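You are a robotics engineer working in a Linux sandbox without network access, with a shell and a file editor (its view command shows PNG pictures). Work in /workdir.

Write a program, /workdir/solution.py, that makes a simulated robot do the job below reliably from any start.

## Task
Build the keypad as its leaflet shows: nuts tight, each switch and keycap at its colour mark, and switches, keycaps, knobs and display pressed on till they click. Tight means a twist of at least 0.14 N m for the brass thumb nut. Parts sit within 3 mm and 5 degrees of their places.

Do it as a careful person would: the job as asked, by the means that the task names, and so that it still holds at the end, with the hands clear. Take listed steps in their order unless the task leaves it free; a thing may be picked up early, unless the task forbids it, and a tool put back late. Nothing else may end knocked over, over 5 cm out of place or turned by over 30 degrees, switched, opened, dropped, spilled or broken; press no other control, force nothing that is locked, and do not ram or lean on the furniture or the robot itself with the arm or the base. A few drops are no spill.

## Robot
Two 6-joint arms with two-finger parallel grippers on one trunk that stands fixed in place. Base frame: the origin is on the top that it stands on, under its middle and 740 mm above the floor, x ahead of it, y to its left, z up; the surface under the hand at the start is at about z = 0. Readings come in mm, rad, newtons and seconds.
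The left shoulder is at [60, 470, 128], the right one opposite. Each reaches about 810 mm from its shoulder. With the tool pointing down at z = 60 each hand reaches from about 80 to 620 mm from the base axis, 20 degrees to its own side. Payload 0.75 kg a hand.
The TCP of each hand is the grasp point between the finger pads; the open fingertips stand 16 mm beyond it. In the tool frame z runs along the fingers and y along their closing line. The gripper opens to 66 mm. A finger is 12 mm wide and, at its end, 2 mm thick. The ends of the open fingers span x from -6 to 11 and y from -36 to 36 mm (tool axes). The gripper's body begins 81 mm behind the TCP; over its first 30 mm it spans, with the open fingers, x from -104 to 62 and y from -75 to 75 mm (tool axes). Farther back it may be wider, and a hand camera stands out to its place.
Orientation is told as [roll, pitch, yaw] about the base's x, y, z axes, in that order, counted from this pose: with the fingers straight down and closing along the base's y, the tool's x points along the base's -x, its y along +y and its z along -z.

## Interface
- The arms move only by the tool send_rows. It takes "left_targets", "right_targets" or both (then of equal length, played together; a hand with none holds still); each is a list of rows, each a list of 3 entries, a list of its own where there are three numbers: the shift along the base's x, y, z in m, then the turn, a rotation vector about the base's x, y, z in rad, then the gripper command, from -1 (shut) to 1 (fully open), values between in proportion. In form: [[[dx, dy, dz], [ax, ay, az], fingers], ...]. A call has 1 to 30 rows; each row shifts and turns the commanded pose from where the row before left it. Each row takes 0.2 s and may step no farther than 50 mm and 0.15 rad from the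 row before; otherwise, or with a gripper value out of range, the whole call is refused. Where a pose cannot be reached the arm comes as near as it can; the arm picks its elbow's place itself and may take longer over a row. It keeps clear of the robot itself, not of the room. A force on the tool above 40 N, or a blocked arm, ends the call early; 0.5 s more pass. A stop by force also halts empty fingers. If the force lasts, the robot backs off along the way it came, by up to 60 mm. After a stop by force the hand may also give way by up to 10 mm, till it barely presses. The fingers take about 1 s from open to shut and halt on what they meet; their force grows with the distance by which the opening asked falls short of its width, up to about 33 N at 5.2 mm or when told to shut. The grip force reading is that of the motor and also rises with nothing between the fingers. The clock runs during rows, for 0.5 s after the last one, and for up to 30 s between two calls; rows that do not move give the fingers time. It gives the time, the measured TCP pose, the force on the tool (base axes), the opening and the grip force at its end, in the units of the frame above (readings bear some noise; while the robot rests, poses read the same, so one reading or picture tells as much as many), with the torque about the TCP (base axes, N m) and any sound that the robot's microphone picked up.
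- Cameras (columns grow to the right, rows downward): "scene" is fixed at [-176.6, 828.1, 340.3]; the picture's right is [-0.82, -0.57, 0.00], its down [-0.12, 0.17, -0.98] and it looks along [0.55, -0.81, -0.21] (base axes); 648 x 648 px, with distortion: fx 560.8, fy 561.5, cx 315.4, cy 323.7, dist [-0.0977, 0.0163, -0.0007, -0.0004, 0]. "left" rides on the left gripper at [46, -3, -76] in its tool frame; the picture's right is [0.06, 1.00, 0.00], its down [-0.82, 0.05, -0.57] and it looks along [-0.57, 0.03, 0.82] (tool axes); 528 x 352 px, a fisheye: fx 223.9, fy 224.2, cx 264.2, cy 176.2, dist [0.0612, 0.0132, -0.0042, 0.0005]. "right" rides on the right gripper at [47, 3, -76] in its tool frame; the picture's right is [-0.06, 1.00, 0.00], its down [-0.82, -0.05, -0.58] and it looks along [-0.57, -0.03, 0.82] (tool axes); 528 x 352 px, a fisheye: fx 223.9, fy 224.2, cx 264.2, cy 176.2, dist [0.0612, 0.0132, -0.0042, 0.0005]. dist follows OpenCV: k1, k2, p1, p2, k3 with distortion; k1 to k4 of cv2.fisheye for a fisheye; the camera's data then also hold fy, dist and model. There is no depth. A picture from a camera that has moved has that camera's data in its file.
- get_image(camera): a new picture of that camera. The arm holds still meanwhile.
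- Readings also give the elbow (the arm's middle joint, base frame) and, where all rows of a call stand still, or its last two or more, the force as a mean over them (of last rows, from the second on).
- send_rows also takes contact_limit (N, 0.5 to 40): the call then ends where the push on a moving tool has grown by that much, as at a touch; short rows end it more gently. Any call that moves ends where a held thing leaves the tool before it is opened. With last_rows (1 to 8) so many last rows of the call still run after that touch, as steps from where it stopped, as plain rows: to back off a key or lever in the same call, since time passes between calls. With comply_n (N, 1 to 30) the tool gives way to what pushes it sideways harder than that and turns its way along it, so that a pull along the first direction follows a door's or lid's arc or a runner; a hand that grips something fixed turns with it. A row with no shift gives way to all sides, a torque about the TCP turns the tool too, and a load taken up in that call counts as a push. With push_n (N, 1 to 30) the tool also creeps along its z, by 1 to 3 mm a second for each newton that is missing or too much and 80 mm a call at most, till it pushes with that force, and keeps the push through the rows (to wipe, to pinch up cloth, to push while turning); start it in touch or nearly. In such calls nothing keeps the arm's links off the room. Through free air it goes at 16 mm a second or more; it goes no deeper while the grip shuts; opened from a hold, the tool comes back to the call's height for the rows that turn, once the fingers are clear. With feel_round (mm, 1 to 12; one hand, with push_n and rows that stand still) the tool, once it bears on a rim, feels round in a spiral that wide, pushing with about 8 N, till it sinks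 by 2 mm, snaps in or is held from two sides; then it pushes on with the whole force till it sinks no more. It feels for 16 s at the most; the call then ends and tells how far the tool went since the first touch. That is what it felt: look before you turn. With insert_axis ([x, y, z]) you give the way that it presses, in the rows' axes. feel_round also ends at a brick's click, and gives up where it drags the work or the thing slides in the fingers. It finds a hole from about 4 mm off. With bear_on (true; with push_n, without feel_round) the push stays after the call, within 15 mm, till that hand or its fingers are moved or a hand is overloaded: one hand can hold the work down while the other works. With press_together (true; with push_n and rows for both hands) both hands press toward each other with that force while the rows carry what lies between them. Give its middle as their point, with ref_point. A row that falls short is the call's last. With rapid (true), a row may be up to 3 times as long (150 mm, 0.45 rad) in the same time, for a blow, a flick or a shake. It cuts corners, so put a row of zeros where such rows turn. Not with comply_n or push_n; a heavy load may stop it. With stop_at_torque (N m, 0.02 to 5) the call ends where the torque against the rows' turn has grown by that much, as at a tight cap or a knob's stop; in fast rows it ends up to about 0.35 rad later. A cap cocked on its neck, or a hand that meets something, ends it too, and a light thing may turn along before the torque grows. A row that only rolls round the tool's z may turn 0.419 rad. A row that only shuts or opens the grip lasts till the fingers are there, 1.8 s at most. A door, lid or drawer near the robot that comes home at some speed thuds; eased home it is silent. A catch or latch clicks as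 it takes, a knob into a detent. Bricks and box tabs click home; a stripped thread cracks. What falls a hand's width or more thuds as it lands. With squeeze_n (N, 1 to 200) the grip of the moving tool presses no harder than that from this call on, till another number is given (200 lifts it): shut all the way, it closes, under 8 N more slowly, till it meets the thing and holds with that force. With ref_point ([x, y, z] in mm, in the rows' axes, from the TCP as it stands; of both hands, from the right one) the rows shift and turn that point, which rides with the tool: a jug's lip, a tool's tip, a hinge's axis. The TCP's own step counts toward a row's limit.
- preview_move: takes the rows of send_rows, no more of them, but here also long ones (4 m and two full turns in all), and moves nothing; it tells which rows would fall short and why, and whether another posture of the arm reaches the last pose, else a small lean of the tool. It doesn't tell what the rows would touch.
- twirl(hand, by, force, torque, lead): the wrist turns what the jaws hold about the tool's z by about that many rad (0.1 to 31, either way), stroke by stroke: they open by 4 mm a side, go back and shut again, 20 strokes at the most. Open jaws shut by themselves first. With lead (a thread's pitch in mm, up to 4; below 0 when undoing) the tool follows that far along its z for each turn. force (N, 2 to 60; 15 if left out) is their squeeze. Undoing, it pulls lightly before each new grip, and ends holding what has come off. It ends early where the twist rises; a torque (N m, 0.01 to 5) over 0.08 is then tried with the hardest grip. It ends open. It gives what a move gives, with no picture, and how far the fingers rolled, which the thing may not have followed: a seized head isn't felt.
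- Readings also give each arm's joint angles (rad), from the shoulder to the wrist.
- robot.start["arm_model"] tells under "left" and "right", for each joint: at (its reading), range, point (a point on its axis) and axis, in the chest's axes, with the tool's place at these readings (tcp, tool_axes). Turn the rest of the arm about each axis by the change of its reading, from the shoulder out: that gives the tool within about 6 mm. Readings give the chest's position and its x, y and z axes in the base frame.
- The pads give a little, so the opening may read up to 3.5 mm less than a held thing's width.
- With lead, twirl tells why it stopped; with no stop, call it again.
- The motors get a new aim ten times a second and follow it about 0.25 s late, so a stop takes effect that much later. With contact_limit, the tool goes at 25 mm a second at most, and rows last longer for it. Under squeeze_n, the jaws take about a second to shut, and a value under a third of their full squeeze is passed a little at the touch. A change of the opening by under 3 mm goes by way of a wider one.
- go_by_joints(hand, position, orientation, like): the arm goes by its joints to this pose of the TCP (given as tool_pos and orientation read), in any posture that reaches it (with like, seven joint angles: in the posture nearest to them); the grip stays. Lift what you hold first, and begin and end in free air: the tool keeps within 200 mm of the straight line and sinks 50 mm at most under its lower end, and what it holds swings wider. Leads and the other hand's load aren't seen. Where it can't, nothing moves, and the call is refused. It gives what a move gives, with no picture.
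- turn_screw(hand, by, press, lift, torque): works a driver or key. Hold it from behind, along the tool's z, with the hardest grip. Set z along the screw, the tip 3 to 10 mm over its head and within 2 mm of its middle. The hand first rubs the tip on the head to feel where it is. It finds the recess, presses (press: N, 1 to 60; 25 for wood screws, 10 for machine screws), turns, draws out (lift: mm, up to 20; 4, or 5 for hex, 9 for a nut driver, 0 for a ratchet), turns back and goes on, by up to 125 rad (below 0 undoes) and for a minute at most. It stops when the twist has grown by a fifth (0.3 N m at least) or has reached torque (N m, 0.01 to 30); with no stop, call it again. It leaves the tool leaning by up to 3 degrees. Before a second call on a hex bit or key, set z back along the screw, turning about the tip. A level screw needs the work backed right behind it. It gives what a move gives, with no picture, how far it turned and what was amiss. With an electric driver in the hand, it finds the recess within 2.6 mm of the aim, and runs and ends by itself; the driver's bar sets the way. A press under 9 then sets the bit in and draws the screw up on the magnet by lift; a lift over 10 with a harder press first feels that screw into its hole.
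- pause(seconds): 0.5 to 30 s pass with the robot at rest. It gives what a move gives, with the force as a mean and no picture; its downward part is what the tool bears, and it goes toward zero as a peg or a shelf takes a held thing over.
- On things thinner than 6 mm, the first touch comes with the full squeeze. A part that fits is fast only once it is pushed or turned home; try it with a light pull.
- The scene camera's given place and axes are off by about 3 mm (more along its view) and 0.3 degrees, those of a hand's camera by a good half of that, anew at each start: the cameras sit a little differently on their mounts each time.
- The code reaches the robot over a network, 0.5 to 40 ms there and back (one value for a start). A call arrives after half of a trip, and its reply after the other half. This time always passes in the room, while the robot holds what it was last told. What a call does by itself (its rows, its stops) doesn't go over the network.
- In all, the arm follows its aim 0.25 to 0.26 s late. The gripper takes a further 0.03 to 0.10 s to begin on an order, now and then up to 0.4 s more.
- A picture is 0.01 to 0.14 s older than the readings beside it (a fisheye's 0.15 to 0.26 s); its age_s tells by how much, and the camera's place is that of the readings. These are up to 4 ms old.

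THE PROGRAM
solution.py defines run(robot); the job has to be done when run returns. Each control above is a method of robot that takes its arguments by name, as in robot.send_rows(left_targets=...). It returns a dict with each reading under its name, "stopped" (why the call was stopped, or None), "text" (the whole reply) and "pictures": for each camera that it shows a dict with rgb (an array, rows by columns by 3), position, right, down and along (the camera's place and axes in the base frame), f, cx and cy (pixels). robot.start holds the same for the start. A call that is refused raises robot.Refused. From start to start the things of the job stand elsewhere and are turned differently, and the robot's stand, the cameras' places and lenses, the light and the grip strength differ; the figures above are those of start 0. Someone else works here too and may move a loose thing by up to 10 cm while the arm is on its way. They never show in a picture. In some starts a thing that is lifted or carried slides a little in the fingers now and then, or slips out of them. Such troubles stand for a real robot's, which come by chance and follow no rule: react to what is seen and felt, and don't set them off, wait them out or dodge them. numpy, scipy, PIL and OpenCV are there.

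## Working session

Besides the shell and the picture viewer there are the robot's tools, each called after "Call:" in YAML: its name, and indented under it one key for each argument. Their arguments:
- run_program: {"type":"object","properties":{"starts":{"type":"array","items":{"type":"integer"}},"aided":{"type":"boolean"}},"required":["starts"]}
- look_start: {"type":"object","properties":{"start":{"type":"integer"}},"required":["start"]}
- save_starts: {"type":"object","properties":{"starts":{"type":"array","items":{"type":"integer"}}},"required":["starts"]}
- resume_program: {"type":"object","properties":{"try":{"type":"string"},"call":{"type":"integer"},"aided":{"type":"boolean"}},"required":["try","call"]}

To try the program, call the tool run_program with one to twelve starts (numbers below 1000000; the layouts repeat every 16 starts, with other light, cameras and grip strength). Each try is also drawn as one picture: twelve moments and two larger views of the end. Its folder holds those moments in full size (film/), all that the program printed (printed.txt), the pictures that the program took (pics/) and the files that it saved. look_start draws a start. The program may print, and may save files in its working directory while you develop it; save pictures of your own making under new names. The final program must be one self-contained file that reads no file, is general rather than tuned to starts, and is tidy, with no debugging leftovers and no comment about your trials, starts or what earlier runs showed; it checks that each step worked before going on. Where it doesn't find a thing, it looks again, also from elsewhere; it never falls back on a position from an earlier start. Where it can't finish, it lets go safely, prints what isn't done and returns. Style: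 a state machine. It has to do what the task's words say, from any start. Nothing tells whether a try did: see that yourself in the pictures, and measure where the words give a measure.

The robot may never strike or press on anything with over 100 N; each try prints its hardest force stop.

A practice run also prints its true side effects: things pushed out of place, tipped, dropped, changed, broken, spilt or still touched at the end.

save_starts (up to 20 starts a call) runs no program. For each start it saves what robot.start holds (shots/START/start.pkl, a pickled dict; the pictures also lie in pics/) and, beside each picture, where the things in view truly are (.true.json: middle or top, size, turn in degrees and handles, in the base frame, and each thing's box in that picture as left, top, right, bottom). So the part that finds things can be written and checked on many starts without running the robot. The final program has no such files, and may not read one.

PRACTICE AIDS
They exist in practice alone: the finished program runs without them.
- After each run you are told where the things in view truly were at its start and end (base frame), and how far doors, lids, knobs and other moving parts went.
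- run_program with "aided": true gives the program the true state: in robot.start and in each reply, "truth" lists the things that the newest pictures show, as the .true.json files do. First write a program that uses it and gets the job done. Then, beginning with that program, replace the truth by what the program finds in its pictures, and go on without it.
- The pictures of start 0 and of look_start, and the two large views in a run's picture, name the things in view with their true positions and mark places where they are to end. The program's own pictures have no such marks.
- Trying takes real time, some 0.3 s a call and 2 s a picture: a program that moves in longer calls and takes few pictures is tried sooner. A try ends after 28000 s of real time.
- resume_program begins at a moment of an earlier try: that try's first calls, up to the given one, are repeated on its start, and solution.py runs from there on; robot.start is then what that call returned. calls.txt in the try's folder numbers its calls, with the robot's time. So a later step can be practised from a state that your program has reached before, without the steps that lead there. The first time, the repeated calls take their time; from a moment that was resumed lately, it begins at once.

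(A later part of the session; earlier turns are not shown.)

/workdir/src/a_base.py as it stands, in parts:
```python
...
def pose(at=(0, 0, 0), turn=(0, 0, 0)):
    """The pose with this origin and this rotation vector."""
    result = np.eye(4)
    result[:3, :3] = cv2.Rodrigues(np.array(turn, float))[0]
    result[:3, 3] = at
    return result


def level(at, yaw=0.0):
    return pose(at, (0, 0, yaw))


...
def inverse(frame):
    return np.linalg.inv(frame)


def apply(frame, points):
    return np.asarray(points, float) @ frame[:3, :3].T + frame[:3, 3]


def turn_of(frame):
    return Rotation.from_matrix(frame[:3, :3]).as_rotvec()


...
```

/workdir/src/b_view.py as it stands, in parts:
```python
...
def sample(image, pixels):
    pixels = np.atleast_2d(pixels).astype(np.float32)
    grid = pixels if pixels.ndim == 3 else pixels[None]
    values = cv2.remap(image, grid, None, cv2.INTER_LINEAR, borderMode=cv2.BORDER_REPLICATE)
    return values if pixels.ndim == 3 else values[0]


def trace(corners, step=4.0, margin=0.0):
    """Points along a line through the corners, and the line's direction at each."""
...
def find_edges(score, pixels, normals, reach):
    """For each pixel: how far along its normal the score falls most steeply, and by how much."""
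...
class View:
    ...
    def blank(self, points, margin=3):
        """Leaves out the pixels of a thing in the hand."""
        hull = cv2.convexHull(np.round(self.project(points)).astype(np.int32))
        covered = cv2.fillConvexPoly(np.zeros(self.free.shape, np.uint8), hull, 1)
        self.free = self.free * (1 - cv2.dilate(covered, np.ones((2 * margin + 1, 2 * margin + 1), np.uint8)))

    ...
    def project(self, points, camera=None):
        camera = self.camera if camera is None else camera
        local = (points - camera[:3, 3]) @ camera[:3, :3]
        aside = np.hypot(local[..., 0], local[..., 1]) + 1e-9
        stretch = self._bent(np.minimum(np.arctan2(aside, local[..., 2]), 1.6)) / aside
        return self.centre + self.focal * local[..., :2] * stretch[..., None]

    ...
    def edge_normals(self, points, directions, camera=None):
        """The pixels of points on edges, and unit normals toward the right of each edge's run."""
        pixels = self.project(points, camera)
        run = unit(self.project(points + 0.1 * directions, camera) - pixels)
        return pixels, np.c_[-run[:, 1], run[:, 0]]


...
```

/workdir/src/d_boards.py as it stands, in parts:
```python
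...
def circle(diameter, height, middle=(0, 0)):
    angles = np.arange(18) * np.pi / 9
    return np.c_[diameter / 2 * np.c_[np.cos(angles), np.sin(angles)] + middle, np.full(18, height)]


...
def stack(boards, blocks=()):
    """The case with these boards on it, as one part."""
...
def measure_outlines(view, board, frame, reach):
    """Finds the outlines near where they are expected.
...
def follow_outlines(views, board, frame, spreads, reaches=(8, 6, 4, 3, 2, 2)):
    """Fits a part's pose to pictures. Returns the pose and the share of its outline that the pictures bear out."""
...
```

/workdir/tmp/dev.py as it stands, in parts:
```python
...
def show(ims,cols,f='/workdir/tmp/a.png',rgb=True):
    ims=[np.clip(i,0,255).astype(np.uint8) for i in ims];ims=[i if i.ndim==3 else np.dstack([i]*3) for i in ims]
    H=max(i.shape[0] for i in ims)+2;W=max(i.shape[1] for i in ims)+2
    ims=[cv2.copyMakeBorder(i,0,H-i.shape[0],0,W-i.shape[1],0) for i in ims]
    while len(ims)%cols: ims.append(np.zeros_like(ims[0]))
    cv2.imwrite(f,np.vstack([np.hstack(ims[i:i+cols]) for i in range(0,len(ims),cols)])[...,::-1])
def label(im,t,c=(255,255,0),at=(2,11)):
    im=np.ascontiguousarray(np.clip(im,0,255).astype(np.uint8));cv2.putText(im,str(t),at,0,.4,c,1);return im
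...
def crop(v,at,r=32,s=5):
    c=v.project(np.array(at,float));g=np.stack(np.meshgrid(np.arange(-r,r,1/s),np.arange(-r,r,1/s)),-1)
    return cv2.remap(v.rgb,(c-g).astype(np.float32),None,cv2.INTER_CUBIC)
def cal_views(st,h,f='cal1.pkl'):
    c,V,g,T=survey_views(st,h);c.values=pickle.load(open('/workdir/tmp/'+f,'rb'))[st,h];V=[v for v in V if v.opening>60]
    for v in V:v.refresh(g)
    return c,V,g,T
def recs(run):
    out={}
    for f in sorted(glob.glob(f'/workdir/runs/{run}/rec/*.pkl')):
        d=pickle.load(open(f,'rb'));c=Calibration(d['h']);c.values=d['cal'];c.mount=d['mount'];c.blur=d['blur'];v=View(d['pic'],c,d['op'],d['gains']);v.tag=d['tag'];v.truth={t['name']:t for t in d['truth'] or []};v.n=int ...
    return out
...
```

```bash
cd /workdir; grep -E '^(hover|down|sink)' runs/017_start*/log.txt | cut -c6-120 | head -18; sed -n '/^search/,$p' runs/017_start2/log.txt | grep -v 'send_rows {} | right joints' | cut -c1-420;
```

```text
017_start2/log.txt:hover circuit board 0.9277777777777778 [ 0.18 -0.23 15.04] [-0.25 -0.2   0.  ]
017_start2/log.txt:sink 1.900097741401872
017_start2/log.txt:down 0.9322033898305084 [-0.05  0.5  11.28] [-1.42 -0.08 -0.03]
017_start2/log.txt:hover damper 0.9186991869918699 [-0.21  0.45 15.75] [ 0.11  0.51 -0.09]
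017_start2/log.txt:sink -0.3404149970507362
017_start2/log.txt:down 0.8658536585365854 [-0.05  0.43  2.77] [-0.01  0.62 -0.17]
017_start2/log.txt:hover switch plate 0.6692913385826772 [-0.5   0.01 11.62] [ 0.14 -0.17 -0.35]
017_start2/log.txt:sink -0.4834352973603018
017_start2/log.txt:down 0.6666666666666666 [ 0.13 -0.26  2.47] [-0.43 -0.26 -0.35]
017_start8/log.txt:hover circuit board 0.8453038674033149 [-0.01  0.45 14.2 ] [ 0.13 -1.66 -0.21]
017_start8/log.txt:sink 2.0508554835923576
017_start8/log.txt:down 0.8545454545454545 [-0.83  0.83 11.33] [ 0.01 -0.1  -0.22]
017_start8/log.txt:hover damper 0.8821138211382114 [-1.25  1.04 15.95] [0.07 0.05 0.05]
017_start8/log.txt:sink 0.43663333156759876
017_start8/log.txt:down 0.8577235772357723 [-0.87  0.44  4.  ] [0.19 0.04 0.08]
017_start8/log.txt:hover switch plate 0.6043478260869565 [-0.24  0.81 11.18] [-0.34  0.04  0.04]
017_start8/log.txt:sink 0.02929066711981676
017_start8/log.txt:down 0.5676855895196506 [-0.03  0.3   3.19] [-0.89 -0.02 -0.09]
search 2718.1362 [294.21 -21.51   8.  ] [  0.   0. -28.]
[292.59 -18.69   6.43] [  0.04  -0.04 -29.31]
[290.19 -21.04   5.57] [ -0.41  -0.02 -29.08]
case [290.7  -21.24   6.17] [ -0.26  -0.16 -29.1 ] 0.473305954825462
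KEPT 84
look [ 398.71 -169.22    8.  ] [0. 0. 0.]
pre [ 398.64 -168.64    8.09] [0. 0. 0.]
#92 shut t=147.7 true [ 401.13 -167.11   27.66] aim-read [-0.62  2.38  0.    0.69  6.91 -0.19] F [1.1 0.2 4.7] op 18.4 32.8 
held [ 1.12  0.41 -1.12] [-0.82  0.7  -0.01] in tool [ 1.73 -0.07 20.69] [ 179.4    -0.74 -145.58]
case [291.45 -18.43   9.73] [ -0.3   -0.12 -29.08] 0.8947368421052632
#99 hover t=160.0 true [216.28   6.32  56.45] aim-read [ -2.33   3.39   3.9   13.18 -20.32   1.49] F [1.5 1.6 1.2] op 18.5 33.1 
case [287.69 -18.16   8.2 ] [ -0.3   -0.09 -28.83] 0.6036585365853658 part [-3.88 -1.74  3.64] [ 0.09  0.23 -0.28]
#101 down t=161.1 true [216.28   6.92  55.53] aim-read [ -2.33   2.79   1.8    8.72 -20.18   0.44] F [1.  1.6 0.8] op 18.5 33.5 
h [-3.21 -2.4   2.68]
#102 down t=162.0 true [216.68   7.52  53.91] aim-read [ -2.73   2.19   0.4    6.09 -18.75  -0.58] F [-1.2  0.5  1.1] op 18.5 33.5 
h [-3.26 -3.19  1.07]
#103 down t=162.9 true [215.99   6.92  51.91] aim-read [ -2.03   2.79  -0.6    6.09 -18.75  -0.58] F [1.  0.2 5.4] op 18.5 32.6 
h [-2.95 -2.34 -0.93]
#104 down t=163.8 true [216.09   7.32  51.8 ] aim-read [ -2.13   2.39  -3.5    4.33 -17.81  -0.59] F [-0.1 -3.2  7.6] op 18.5 33.1 
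h [-2.84 -2.78 -1.04]
  truth [('keypad ca', [294.0, -22.0, 20.0], -28.0, 2, [6.0, 34.0]), ('brass thu', [222.0, 7.0, 37.0], -134.0, 1, [31.0, 44.0]), ('brass thu', [391.0, -222.0, 15.0], -88.0, 0, [8.0, 21.0])]
  #106 twirl {'hand': 'right', 'by': 6.3, 'force': 15, 'torque': 0.16, 'lead': 0.8} | fingers rolled: 6.301 strokes: 5
#106 twirled t=199.4 true [227.87   5.37  52.38] aim-read [  -14.03     4.39    -4.1     78.49    81.36 -3109.52] F [ 0.9  3.  -0.1] op 49.8 0.1 
  truth [('keypad ca', [294.0, -21.0, 20.0], -28.0, 0, [8.0, 32.0]), ('brass thu', [233.0, 7.0, 33.0], -139.0, 0, [26.0, 39.0]), ('brass thu', [391.0, -222.0, 15.0], -88.0, 0, [8.0, 21.0])]
  #108 twirl {'hand': 'right', 'by': 6.3, 'force': 15, 'torque': 0.16, 'lead': 0.8} | fingers rolled: 4.014 strokes: 2 stopped: the grip shut on nothing
#108 twirled t=230.0 true [224.67   2.86  47.44] aim-read [-10.83   6.89   0.9   -5.77 -40.44 889.2 ] F [-0.5 -1.9 -2.5] op 23.1 12.5 the grip shut on nothing
  truth [('keypad ca', [294.0, -21.0, 20.0], -28.0, 0, [8.0, 32.0]), ('brass thu', [232.0, 2.0, 33.0], -9.0, 1, [26.0, 40.0]), ('brass thu', [391.0, -222.0, 15.0], -88.0, 0, [8.0, 21.0])]
  #110 twirl {'hand': 'right', 'by': 6.3, 'force': 15, 'torque': 0.16, 'lead': 0.8} | fingers rolled: 0.0 strokes: 0 stopped: the jaws are shut, and hold nothing
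#110 twirled t=232.0 true [224.67   2.96  47.44] aim-read [-10.83   6.79   0.9   -5.77 -40.44 889.2 ] F [-0.2 -2.6 -2.8] op 22.9 16.3 the jaws are shut, and hold nothing
  truth [('keypad ca', [294.0, -21.0, 20.0], -28.0, 0, [8.0, 32.0]), ('brass thu', [232.0, 2.0, 33.0], -9.0, 1, [26.0, 40.0]), ('brass thu', [391.0, -222.0, 15.0], -88.0, 0, [8.0, 21.0])]
#113  t=233.0 true [225.27   3.69  78.82] aim-read [-0.6  -0.7   8.7  10.76 -3.05  1.95] F [ 0.3  0.9 -1.1] op 29.5 0.0 
look [ 386.03 -222.22    8.  ] [0. 0. 0.]
pre [ 385.81 -222.05    8.11] [0. 0. 0.]
#121 shut t=245.3 true [ 388.   -220.49   27.69] aim-read [ -1.01  -3.53 -11.56   2.45  31.1   -1.99] F [ 0.  -0.5  3.3] op 18.8 32.8 
held [ 0.61  0.35 -0.91] [-0.78  1.36 -0.  ] in tool [ 2.04 -0.06 20.48] [ 179.19   -1.55 -145.53]
case [290.5  -20.17  10.01] [ -0.23  -0.04 -29.13] 0.7277777777777777
#129 hover t=258.6 true [352.07 -70.85  57.75] aim-read [-2.58 -3.26 -8.81 47.8  12.48  2.53] F [1.7 0.2 1.1] op 18.8 33.3 
case [289.03 -21.09  10.5 ] [ -0.13   0.06 -28.58] 0.7159090909090909 part [1.55 1.05 2.96] [ 0.04 -0.14 -0.65]
#131 down t=259.7 true [352.27 -70.55  56.93] aim-read [ -2.78  -3.56 -11.01  44.27  14.4    1.57] F [0.7 0.2 1.1] op 18.8 32.8 
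h [1.18 1.77 1.99]
#132 down t=260.6 true [351.96 -71.15  53.63] aim-read [ -2.48  -2.96 -10.71  44.29  14.36   3.57] F [0.9 0.3 0.3] op 18.8 32.8 
h [ 1.21  1.11 -1.31]
#133 down t=261.6 true [351.87 -71.36  51.14] aim-read [ -2.38  -2.76 -11.21  46.52  14.31   2.57] F [-0.5 -0.3  4.6] op 18.5 33.3 
h [ 1.24  0.84 -3.81]
#134 down t=262.5 true [351.87 -71.36  51.14] aim-read [ -2.38  -2.76 -14.21  46.52  14.31   2.57] F [ 0.6 -2.5 11.2] op 18.5 32.9 
h [ 1.24  0.84 -3.81]
  truth [('keypad ca', [295.0, -21.0, 20.0], -28.0, 0, [8.0, 32.0]), ('brass thu', [233.0, 2.0, 33.0], -9.0, 0, [26.0, 39.0]), ('brass thu', [355.0, -70.0, 37.0], -147.0, 0, [31.0, 44.0])]
  #136 twirl {'hand': 'right', 'by': 15, 'force': 15, 'torque': 0.16, 'lead': 0.8} | fingers rolled: 4.643 strokes: 6 stopped: the twist at the wrist rose to the torque asked for
#136 twirled t=332.2 true [341.18 -69.55  40.56] aim-read [  8.42  -4.66  -3.51  67.43  -9.4  365.2 ] F [-0.8  0.  -0.2] op 66.1 0.1 the twist at the wrist rose to the torque asked for
  truth [('keypad ca', [296.0, -19.0, 20.0], -31.0, 0, [8.0, 32.0]), ('brass thu', [237.0, 7.0, 33.0], -12.0, 0, [26.0, 39.0]), ('brass thu', [353.0, -71.0, 37.0], -80.0, 0, [30.0, 43.0])]
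  #138 twirl {'hand': 'right', 'by': 15, 'force': 15, 'torque': 0.16, 'lead': 0.8} | fingers rolled: 0.0 strokes: 2 stopped: the twist at the wrist rose to the torque asked for
#138 twirled t=357.6 true [341.16 -66.6   42.54] aim-read [  8.52  -7.66  -5.51  71.37   6.84 363.64] F [0.7 0.2 0.5] op 66.1 0.0 the twist at the wrist rose to the torque asked for
  truth [('keypad ca', [299.0, -16.0, 20.0], -34.0, 0, [8.0, 32.0]), ('brass thu', [240.0, 12.0, 33.0], -14.0, 0, [26.0, 39.0]), ('brass thu', [354.0, -71.0, 37.0], -83.0, 0, [30.0, 43.0])]
  #140 twirl {'hand': 'right', 'by': 15, 'force': 15, 'torque': 0.16, 'lead': 0.8} | fingers rolled: 0.0 strokes: 2 stopped: the twist at the wrist rose to the torque asked for
#140 twirled t=396.6 true [340.09 -63.6   41.16] aim-read [  9.62 -10.66  -4.11  81.19   2.26 344.65] F [0.7 0.7 0. ] op 66.1 0.0 the twist at the wrist rose to the torque asked for
  truth [('keypad ca', [300.0, -15.0, 20.0], -34.0, 0, [8.0, 32.0]), ('brass thu', [241.0, 13.0, 33.0], -14.0, 0, [26.0, 39.0]), ('brass thu', [354.0, -70.0, 37.0], -83.0, 0, [30.0, 43.0])]
#143  t=397.5 true [339.5  -65.96  70.71] aim-read [  0.6    2.4   10.6   18.5  -11.6    1.59] F [-1.1  0.5 -1.5] op 30.2 0.1 
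```

```bash
cd /workdir; sed -n '/^search/,$p' runs/017_start8/log.txt | grep -v 'send_rows {} | right joints' | cut -c1-200 | grep -v 'down t' | head -34; cd tmp; python -c "
from dev import *
S=lambda r:[label(crop(v,apply(v.tool,(10,0,20)),80,2),f'{v.n} {v.tag}') for v in recs(r).values() if v.calibration.side=='right' and v.tag in('hover','down','twirled','up')]
show(S('017_start2')+S('017_start8')[:6],6)"
```

```text
search 4627.149 [286.58 -18.78   8.  ] [  0.   0. 152.]
[285.99 -19.13   2.18] [ -1.85   0.36 152.35]
[284.79 -22.02   3.35] [ -0.28   0.43 151.89]
case [285.99 -20.2    3.16] [ -0.02   0.39 153.02] 0.38095238095238093
KEPT 82
look [ 404.65 -147.81    8.  ] [0. 0. 0.]
pre [ 405.08 -147.35    7.03] [0. 0. 0.]
#90 shut t=148.8 true [ 408.   -145.76   26.63] aim-read [ 0.41  3.7   0.99 -7.29 -5.83  0.95] F [1.1 0.4 4.5] op 18.3 33.1 
held [ 1.15  0.17 -1.41] [-1.1   0.97 -0.01] in tool [ 2.24 -0.12 21.01] [ 179.05   -1.01 -145.59]
case [286.12 -19.16   6.33] [ -0.03   0.42 152.19] 0.8571428571428571
#99 hover t=164.6 true [361.76 -40.98  57.36] aim-read [ 0.46  2.64  4.95 11.03  4.11  2.76] F [1.2 1.4 1. ] op 18.2 33.1 
case [284.61 -20.09   7.86] [ -0.03   0.39 152.29] 0.9066666666666666 part [0.04 2.54 3.98] [ 0.19 -0.29 -0.2 ]
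h [0.21 2.69 1.92]
h [0.16 3.05 0.41]
h [-0.08  2.81 -1.89]
h [ 0.13  2.82 -3.5 ]
  truth [('keypad ca', [292.0, -21.0, 20.0], 152.0, 0, [8.0, 32.0]), ('brass thu', [366.0, -41.0, 38.0], -95.0, 1, [32.0, 45.0]), ('brass thu', [389.0, -231.0, 15.0], -108.0, 0, [8.0, 21.0])]
  #106 twirl {'hand': 'right', 'by': 6.3, 'force': 15, 'torque': 0.16, 'lead': 0.8} | fingers rolled: 3.229 strokes: 3 stopped: the grip shut on nothing
#106 twirled t=202.3 true [359.77 -42.69  41.67] aim-read [  2.46   4.34   8.65  12.45   1.58 117.8 ] F [-0.3 -0.6  0.6] op 7.8 24.5 the grip shut on nothing
  truth [('keypad ca', [292.0, -21.0, 20.0], 152.0, 0, [8.0, 32.0]), ('brass thu', [350.0, -36.0, 36.0], 155.0, 90, [23.0, 48.0]), ('brass thu', [389.0, -231.0, 15.0], -108.0, 0, [8.0, 21.0])]
  #108 twirl {'hand': 'right', 'by': 6.3, 'force': 15, 'torque': 0.16, 'lead': 0.8} | fingers rolled: 1.047 strokes: 1 stopped: the grip shut on nothing
#108 twirled t=219.6 true [359.58 -42.8   41.57] aim-read [    2.66     4.44     8.75    86.08    29.69 -1972.28] F [0.1 1.4 2. ] op 4.3 16.4 the grip shut on nothing
  truth [('keypad ca', [292.0, -21.0, 20.0], 152.0, 0, [8.0, 32.0]), ('brass thu', [370.0, 42.0, 18.0], -62.0, 90, [5.0, 30.0]), ('brass thu', [389.0, -231.0, 15.0], -108.0, 0, [8.0, 21.0])]
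  #110 twirl {'hand': 'right', 'by': 6.3, 'force': 15, 'torque': 0.16, 'lead': 0.8} | fingers rolled: 4.695 strokes: 6 stopped: it turns too hard, or the strokes slip, at about 0.12 N m
#110 twirled t=266.3 true [359.98 -45.92  42.19] aim-read [   2.26    7.54    8.15   64.78   15.03 -829.3 ] F [ 1.1  0.6 -0.3] op 31.1 0.0 it turns too hard, or the strokes slip, at about 0.12 N m
  truth [('keypad ca', [292.0, -23.0, 20.0], 152.0, 0, [8.0, 32.0]), ('brass thu', [370.0, 42.0, 18.0], -62.0, 90, [5.0, 30.0]), ('brass thu', [389.0, -231.0, 15.0], -108.0, 0, [8.0, 21.0])]
#113  t=267.5 true [358.47 -47.61  69.31] aim-read [  1.5    1.7   13.    21.87 -13.32   0.46] F [-0.2  0.8 -1.9] op 29.8 0.1 
look [ 381.06 -229.78    8.  ] [0. 0. 0.]
pre [ 380.88 -230.23   10.85] [0. 0. 0.]
#121 shut t=279.1 true [ 382.84 -228.52   30.81] aim-read [  0.08  -2.61  -9.41 -23.49   1.63  -7.31] F [ 1.5 -0.5  5.1] op 18.1 32.7 
held [ 1.08  1.15 -1.53] [0.71 0.31 0.03] in tool [ 1.03  0.05 21.49] [-179.22   -0.3  -145.66]
case [285.11 -21.42   7.57] [ -0.07   0.37 151.91] 0.9024390243902439
#130 hover t=296.3 true [224.72  28.27  56.56] aim-read [ -2.93  -2.88  -4.91  19.71 -33.64 -12.92] F [1.2 1.7 1.1] op 18.0 33.1 
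case [285.16 -20.93   8.3 ] [ -0.07   0.35 152.55] 0.21714285714285714 part [-0.66 -0.9   3.12] [-0.15  0.04 -0.26]
```

View /workdir/tmp/a.png

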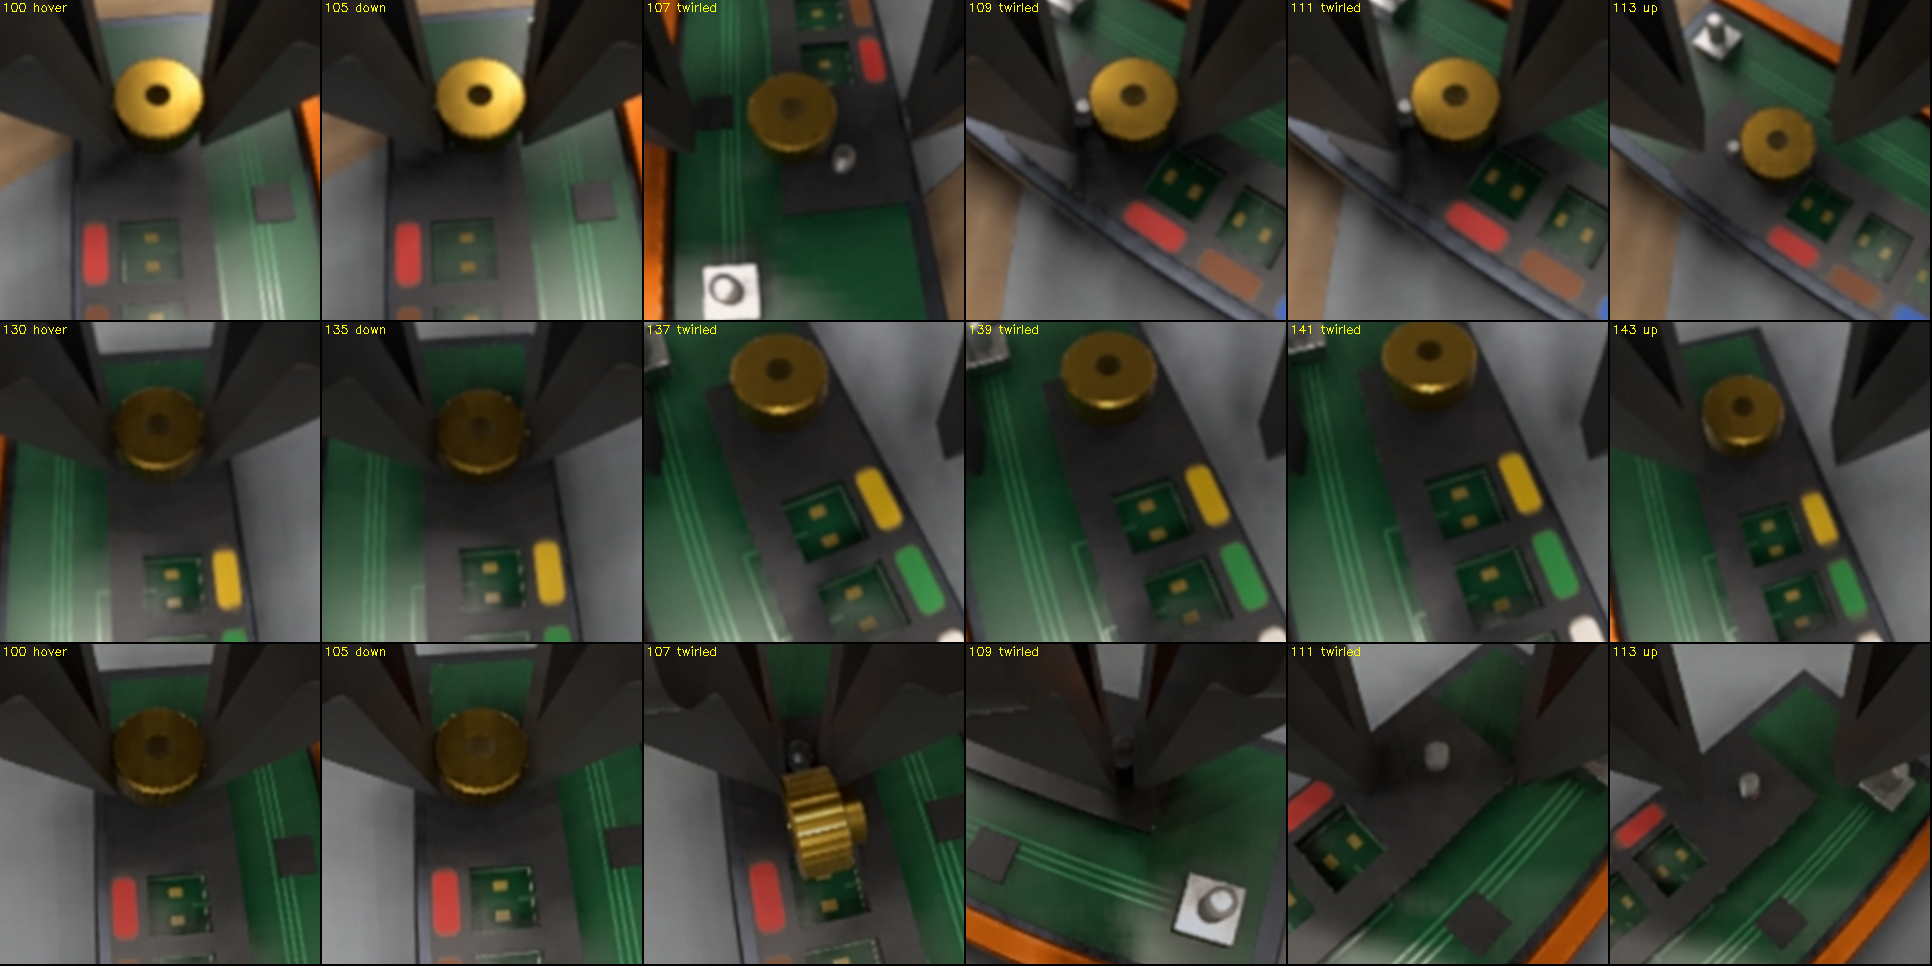

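```bash
cd /workdir/tmp; cat >> dev.py <<'E'
def overlay(v,items,s=2,im=None):
    "items: (points in world, colour)"
    im=np.clip(cv2.resize(v.rgb,None,fx=s,fy=s,interpolation=cv2.INTER_CUBIC),0,255).astype(np.uint8).copy()
    for p,c in items:
        for q in (v.project(p)+.5)*s-.5:
            if np.all(abs(q)<5000): cv2.circle(im,(int(q[0]*8),int(q[1]*8)),8,c,-1,shift=3)
    return label(im[::-1,::-1],f'{getattr(v,"n","")} {getattr(v,"tag","")}')
def board_pts(v,B,F): return apply(F,measure_outlines(v,B,F,2)[0])
E
cat > t15.py <<'E'
from dev import *
V=recs('017_start2');K=stack(BOARDS);ims=[]
for n,v in V.items():
    if v.calibration.side!='right' or v.tag not in('stack','over','hover'): continue
    F=level((290.7,-20,9),np.radians(-29))
    if v.tag!='stack': v.blank(apply(v.tool@pose((2,0,20.7),(np.pi,0,0)),SHAPES['nut'].corners))
    F,q=follow_outlines([v],K,F,[5,5,5,.05,.05,.05],(10,8,6,4,3,2,2,2));t=v.truth['keypad case']
    print(n,v.tag,F[:3,3],np.degrees(turn_of(F)),q,t['centre'],t['yaw'],t['tilt'],'tool in case',apply(inverse(F)@v.tool,(2,0,20.7)),[apply(inverse(level(t['centre'],np.radians(t['yaw']))),u['centre']) for k,u in v.truth.items() if 'nut' in k][-1:])
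    ims.append(overlay(v,[(apply(F,np.vstack([o.points for o in K.outlines])),(0,90,255)),(board_pts(v,K,F),(0,255,255))])[:,130:-130])
print(np.degrees(v.calibration.values))
show(ims[:4]+ims[5:],3)
E
python t15.py
```

```text
82 stack [292.57 -18.68   6.44] [ -0.02  -0.04 -29.31] 0.9487704918032787 [296.0, -21.0, 20.0] -29.0 0 tool in case [-46.31  -9.43  66.96] [array([ 180.54, -129.74,   -5.  ])]
84 stack [290.19 -21.05   5.56] [ -0.47   0.1  -29.08] 0.8891129032258065 [296.0, -21.0, 20.0] -29.0 0 tool in case [49.69 -4.13 64.14] [array([ 180.54, -129.74,   -5.  ])]
96 over [291.61 -18.75  10.33] [ -1.52   0.04 -29.11] 0.888235294117647 [296.0, -21.0, 20.0] -29.0 0 tool in case [-73.3  -21.1   38.86] [array([ 180.54, -129.74,   -5.  ])]
100 hover [289.55 -20.95  11.69] [  2.02  -0.12 -28.66] 0.7960526315789473 [294.0, -21.0, 20.0] -28.0 0 tool in case [-75.06 -10.58  23.99] [array([ 180.01, -131.93,   -5.  ])]
125 over [290.74 -19.68   9.77] [  3.38  -0.26 -29.07] 0.8839779005524862 [294.0, -21.0, 20.0] -28.0 0 tool in case [ 73.12 -12.15  51.35] [array([ 74.16, -13.8 ,  47.  ])]
130 hover [289.18 -21.09  10.75] [  2.46  -0.64 -28.61] 0.8587570621468926 [294.0, -21.0, 20.0] -28.0 0 tool in case [ 77.5  -12.68  27.01] [array([ 77.75, -14.16,  24.  ])]
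[  0.    -0.3    0.36   0.03   1.48   0.81   0.48  -0.41   0.11  -0.05 -30.83]
```

View /workdir/tmp/a.png

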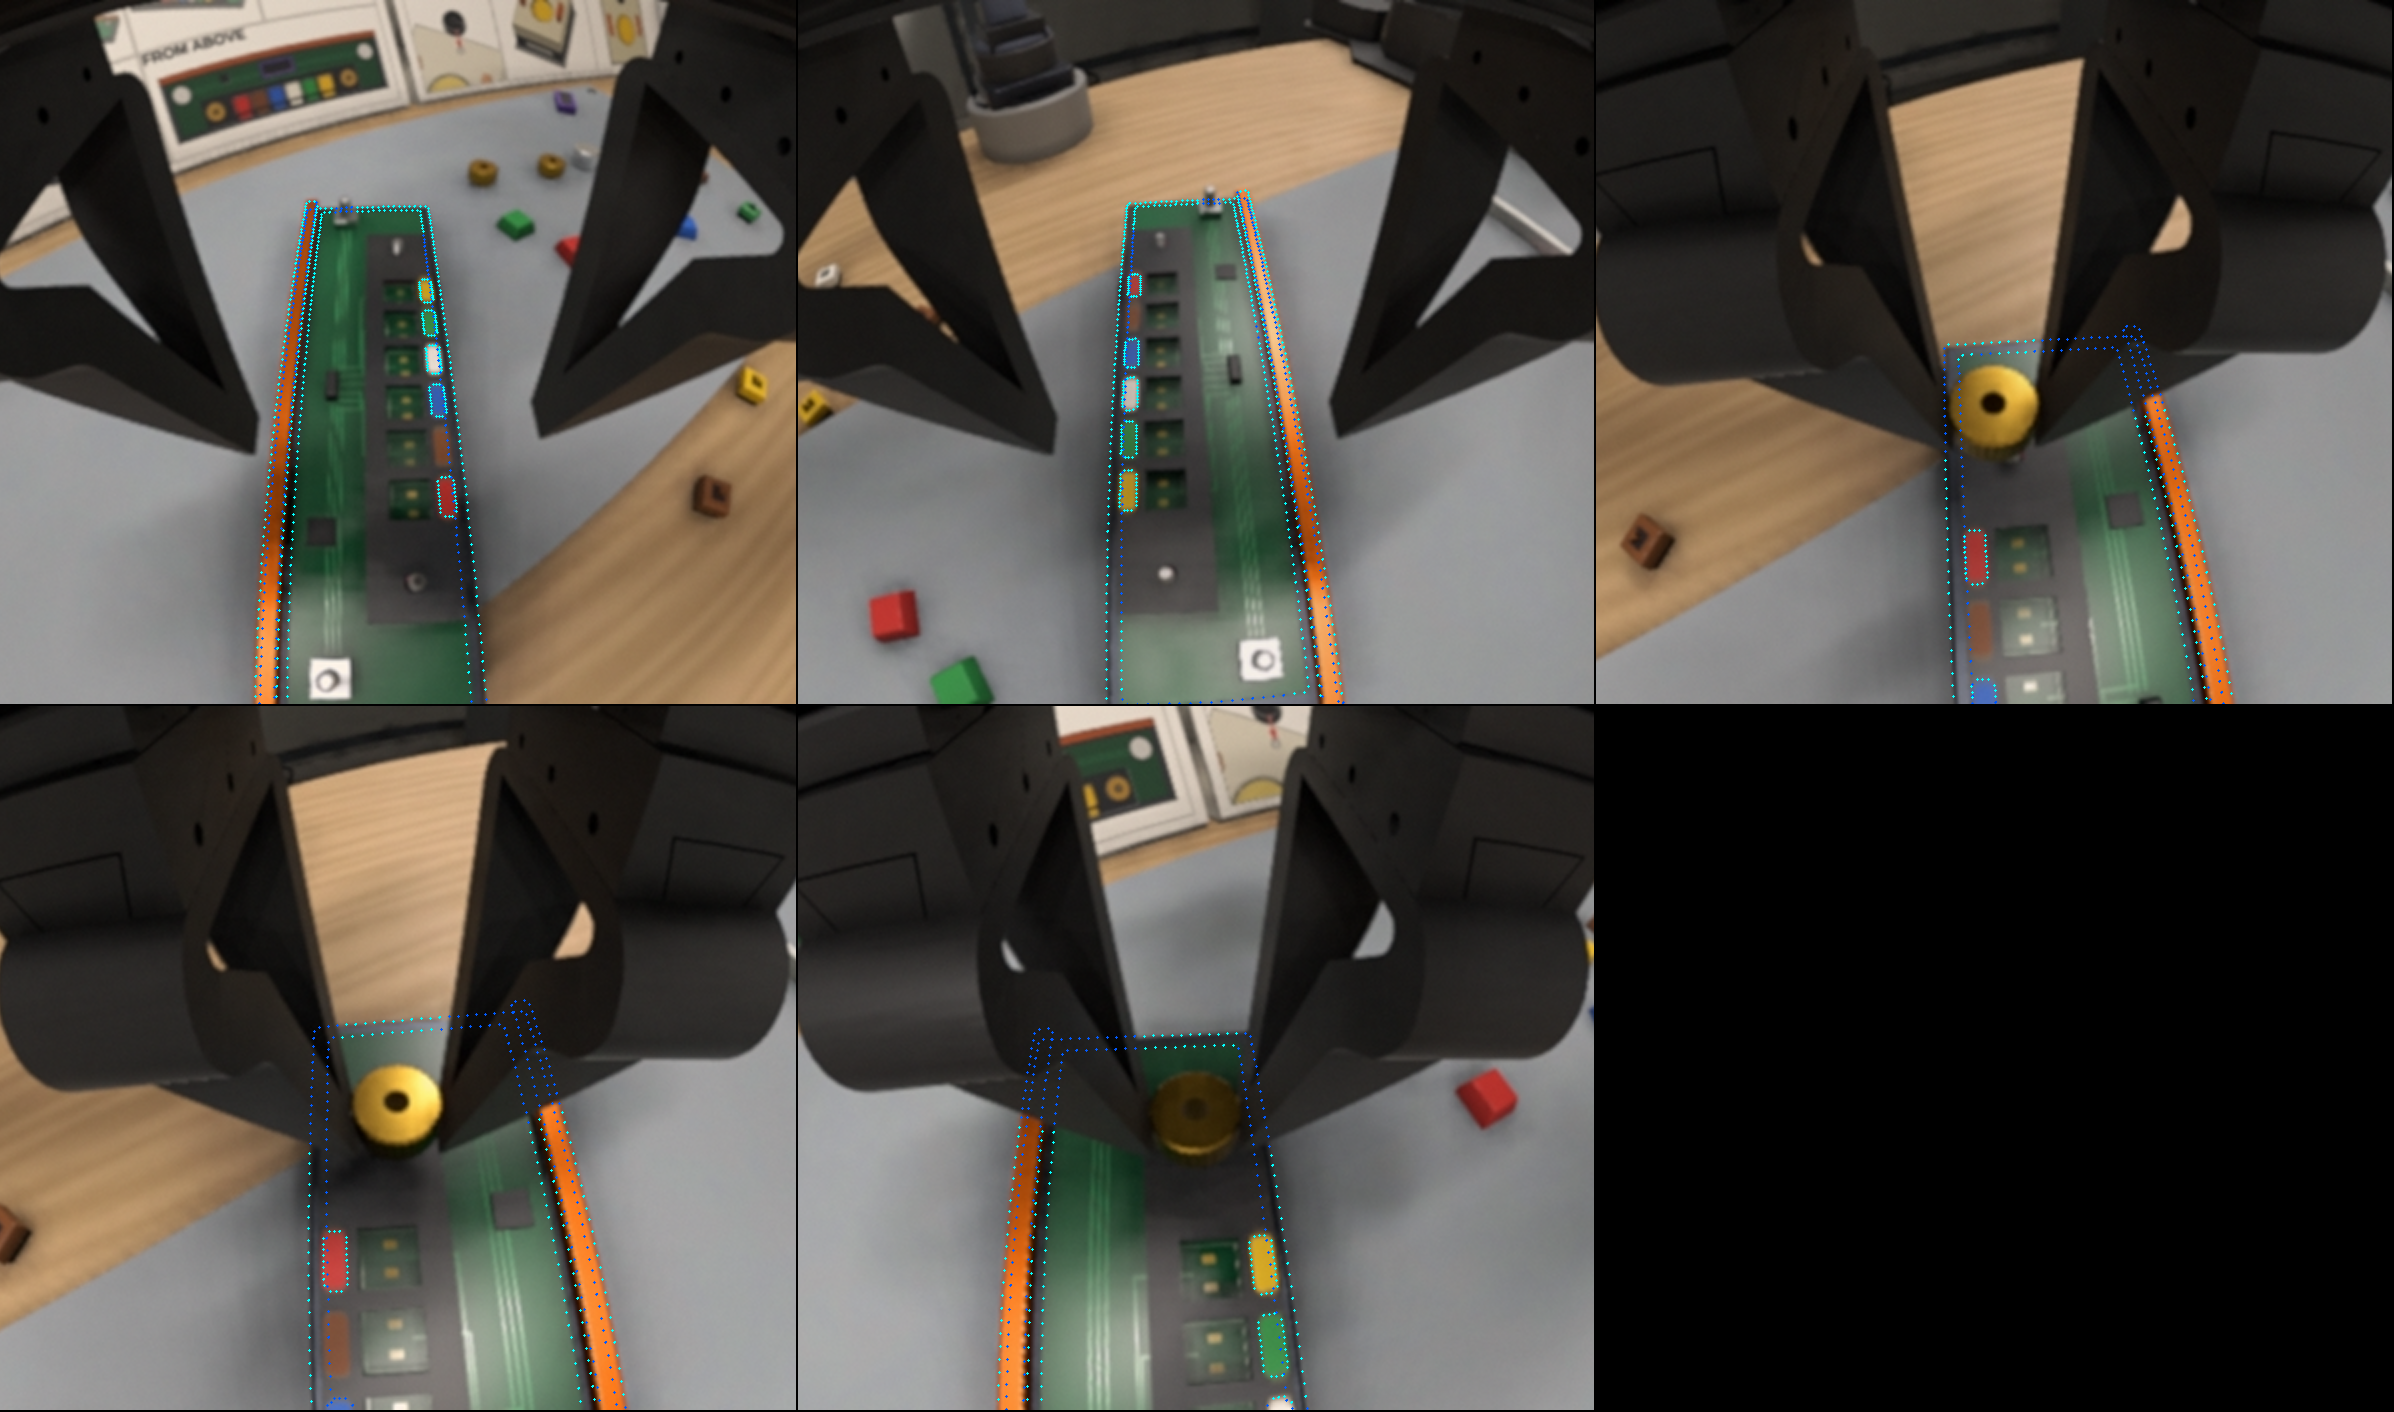

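```bash
cd /workdir/tmp; cat > t16.py <<'E'
from dev import *
for st,h in((2,'right'),(8,'right'),(0,'left'),(2,'left'),(5,'right'),(11,'right')):
    c,V,g,T=cal_views(st,h);P=[]
    for v in V:
        pts,d=trace(FINGER_OUTLINE[:2]+(0,v.opening/2,0),1.,3);p2,d2=trace(FINGER_OUTLINE[3:]+(0,v.opening/2,0),1.,5);pts=np.vstack([pts,p2]);d=np.vstack([d,d2])
        px,n=v.edge_normals(pts,d,c.mount);G=v.raw[...,1].astype(np.float32);o,s=find_edges(-G,px,n,2);f=px+n*o[:,None]
        pr=sample(G,f[:,None]+n[:,None]*np.arange(-5,5.1,1)[None,:,None]);P.append(pr[(pr[:,-1]>110)&(abs(pr[:,-1]-pr[:,-2])<4)&(pr[:,0]<60)])
    P=np.vstack(P);m=np.median((P-P[:,:1])/(P[:,-1:]-P[:,:1]),0);print(st,h,round(c.blur,2),len(P),P[:,0].mean().round(),P[:,-1].mean().round(),m)
E
python t16.py
```

```text
2 right 1.23 1192 38.0 156.0 [0.   0.   0.   0.01 0.16 0.49 0.83 0.98 1.01 1.   1.  ]
8 right 0.97 1164 42.0 170.0 [ 0.    0.    0.   -0.01  0.09  0.5   0.91  1.02  1.01  1.    1.  ]
0 left 0.97 776 42.0 167.0 [ 0.    0.    0.   -0.01  0.11  0.5   0.89  1.01  1.01  1.    1.  ]
2 left 0.7 825 33.0 153.0 [ 0.    0.    0.   -0.02 -0.    0.52  1.01  1.03  1.    1.    1.  ]
5 right 0.8 1116 38.0 147.0 [ 0.    0.    0.   -0.01  0.05  0.49  0.96  1.03  1.01  1.    1.  ]
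11 right 1.05 1180 37.0 152.0 [ 0.    0.   -0.   -0.01  0.11  0.5   0.88  1.01  1.01  1.    1.  ]
```

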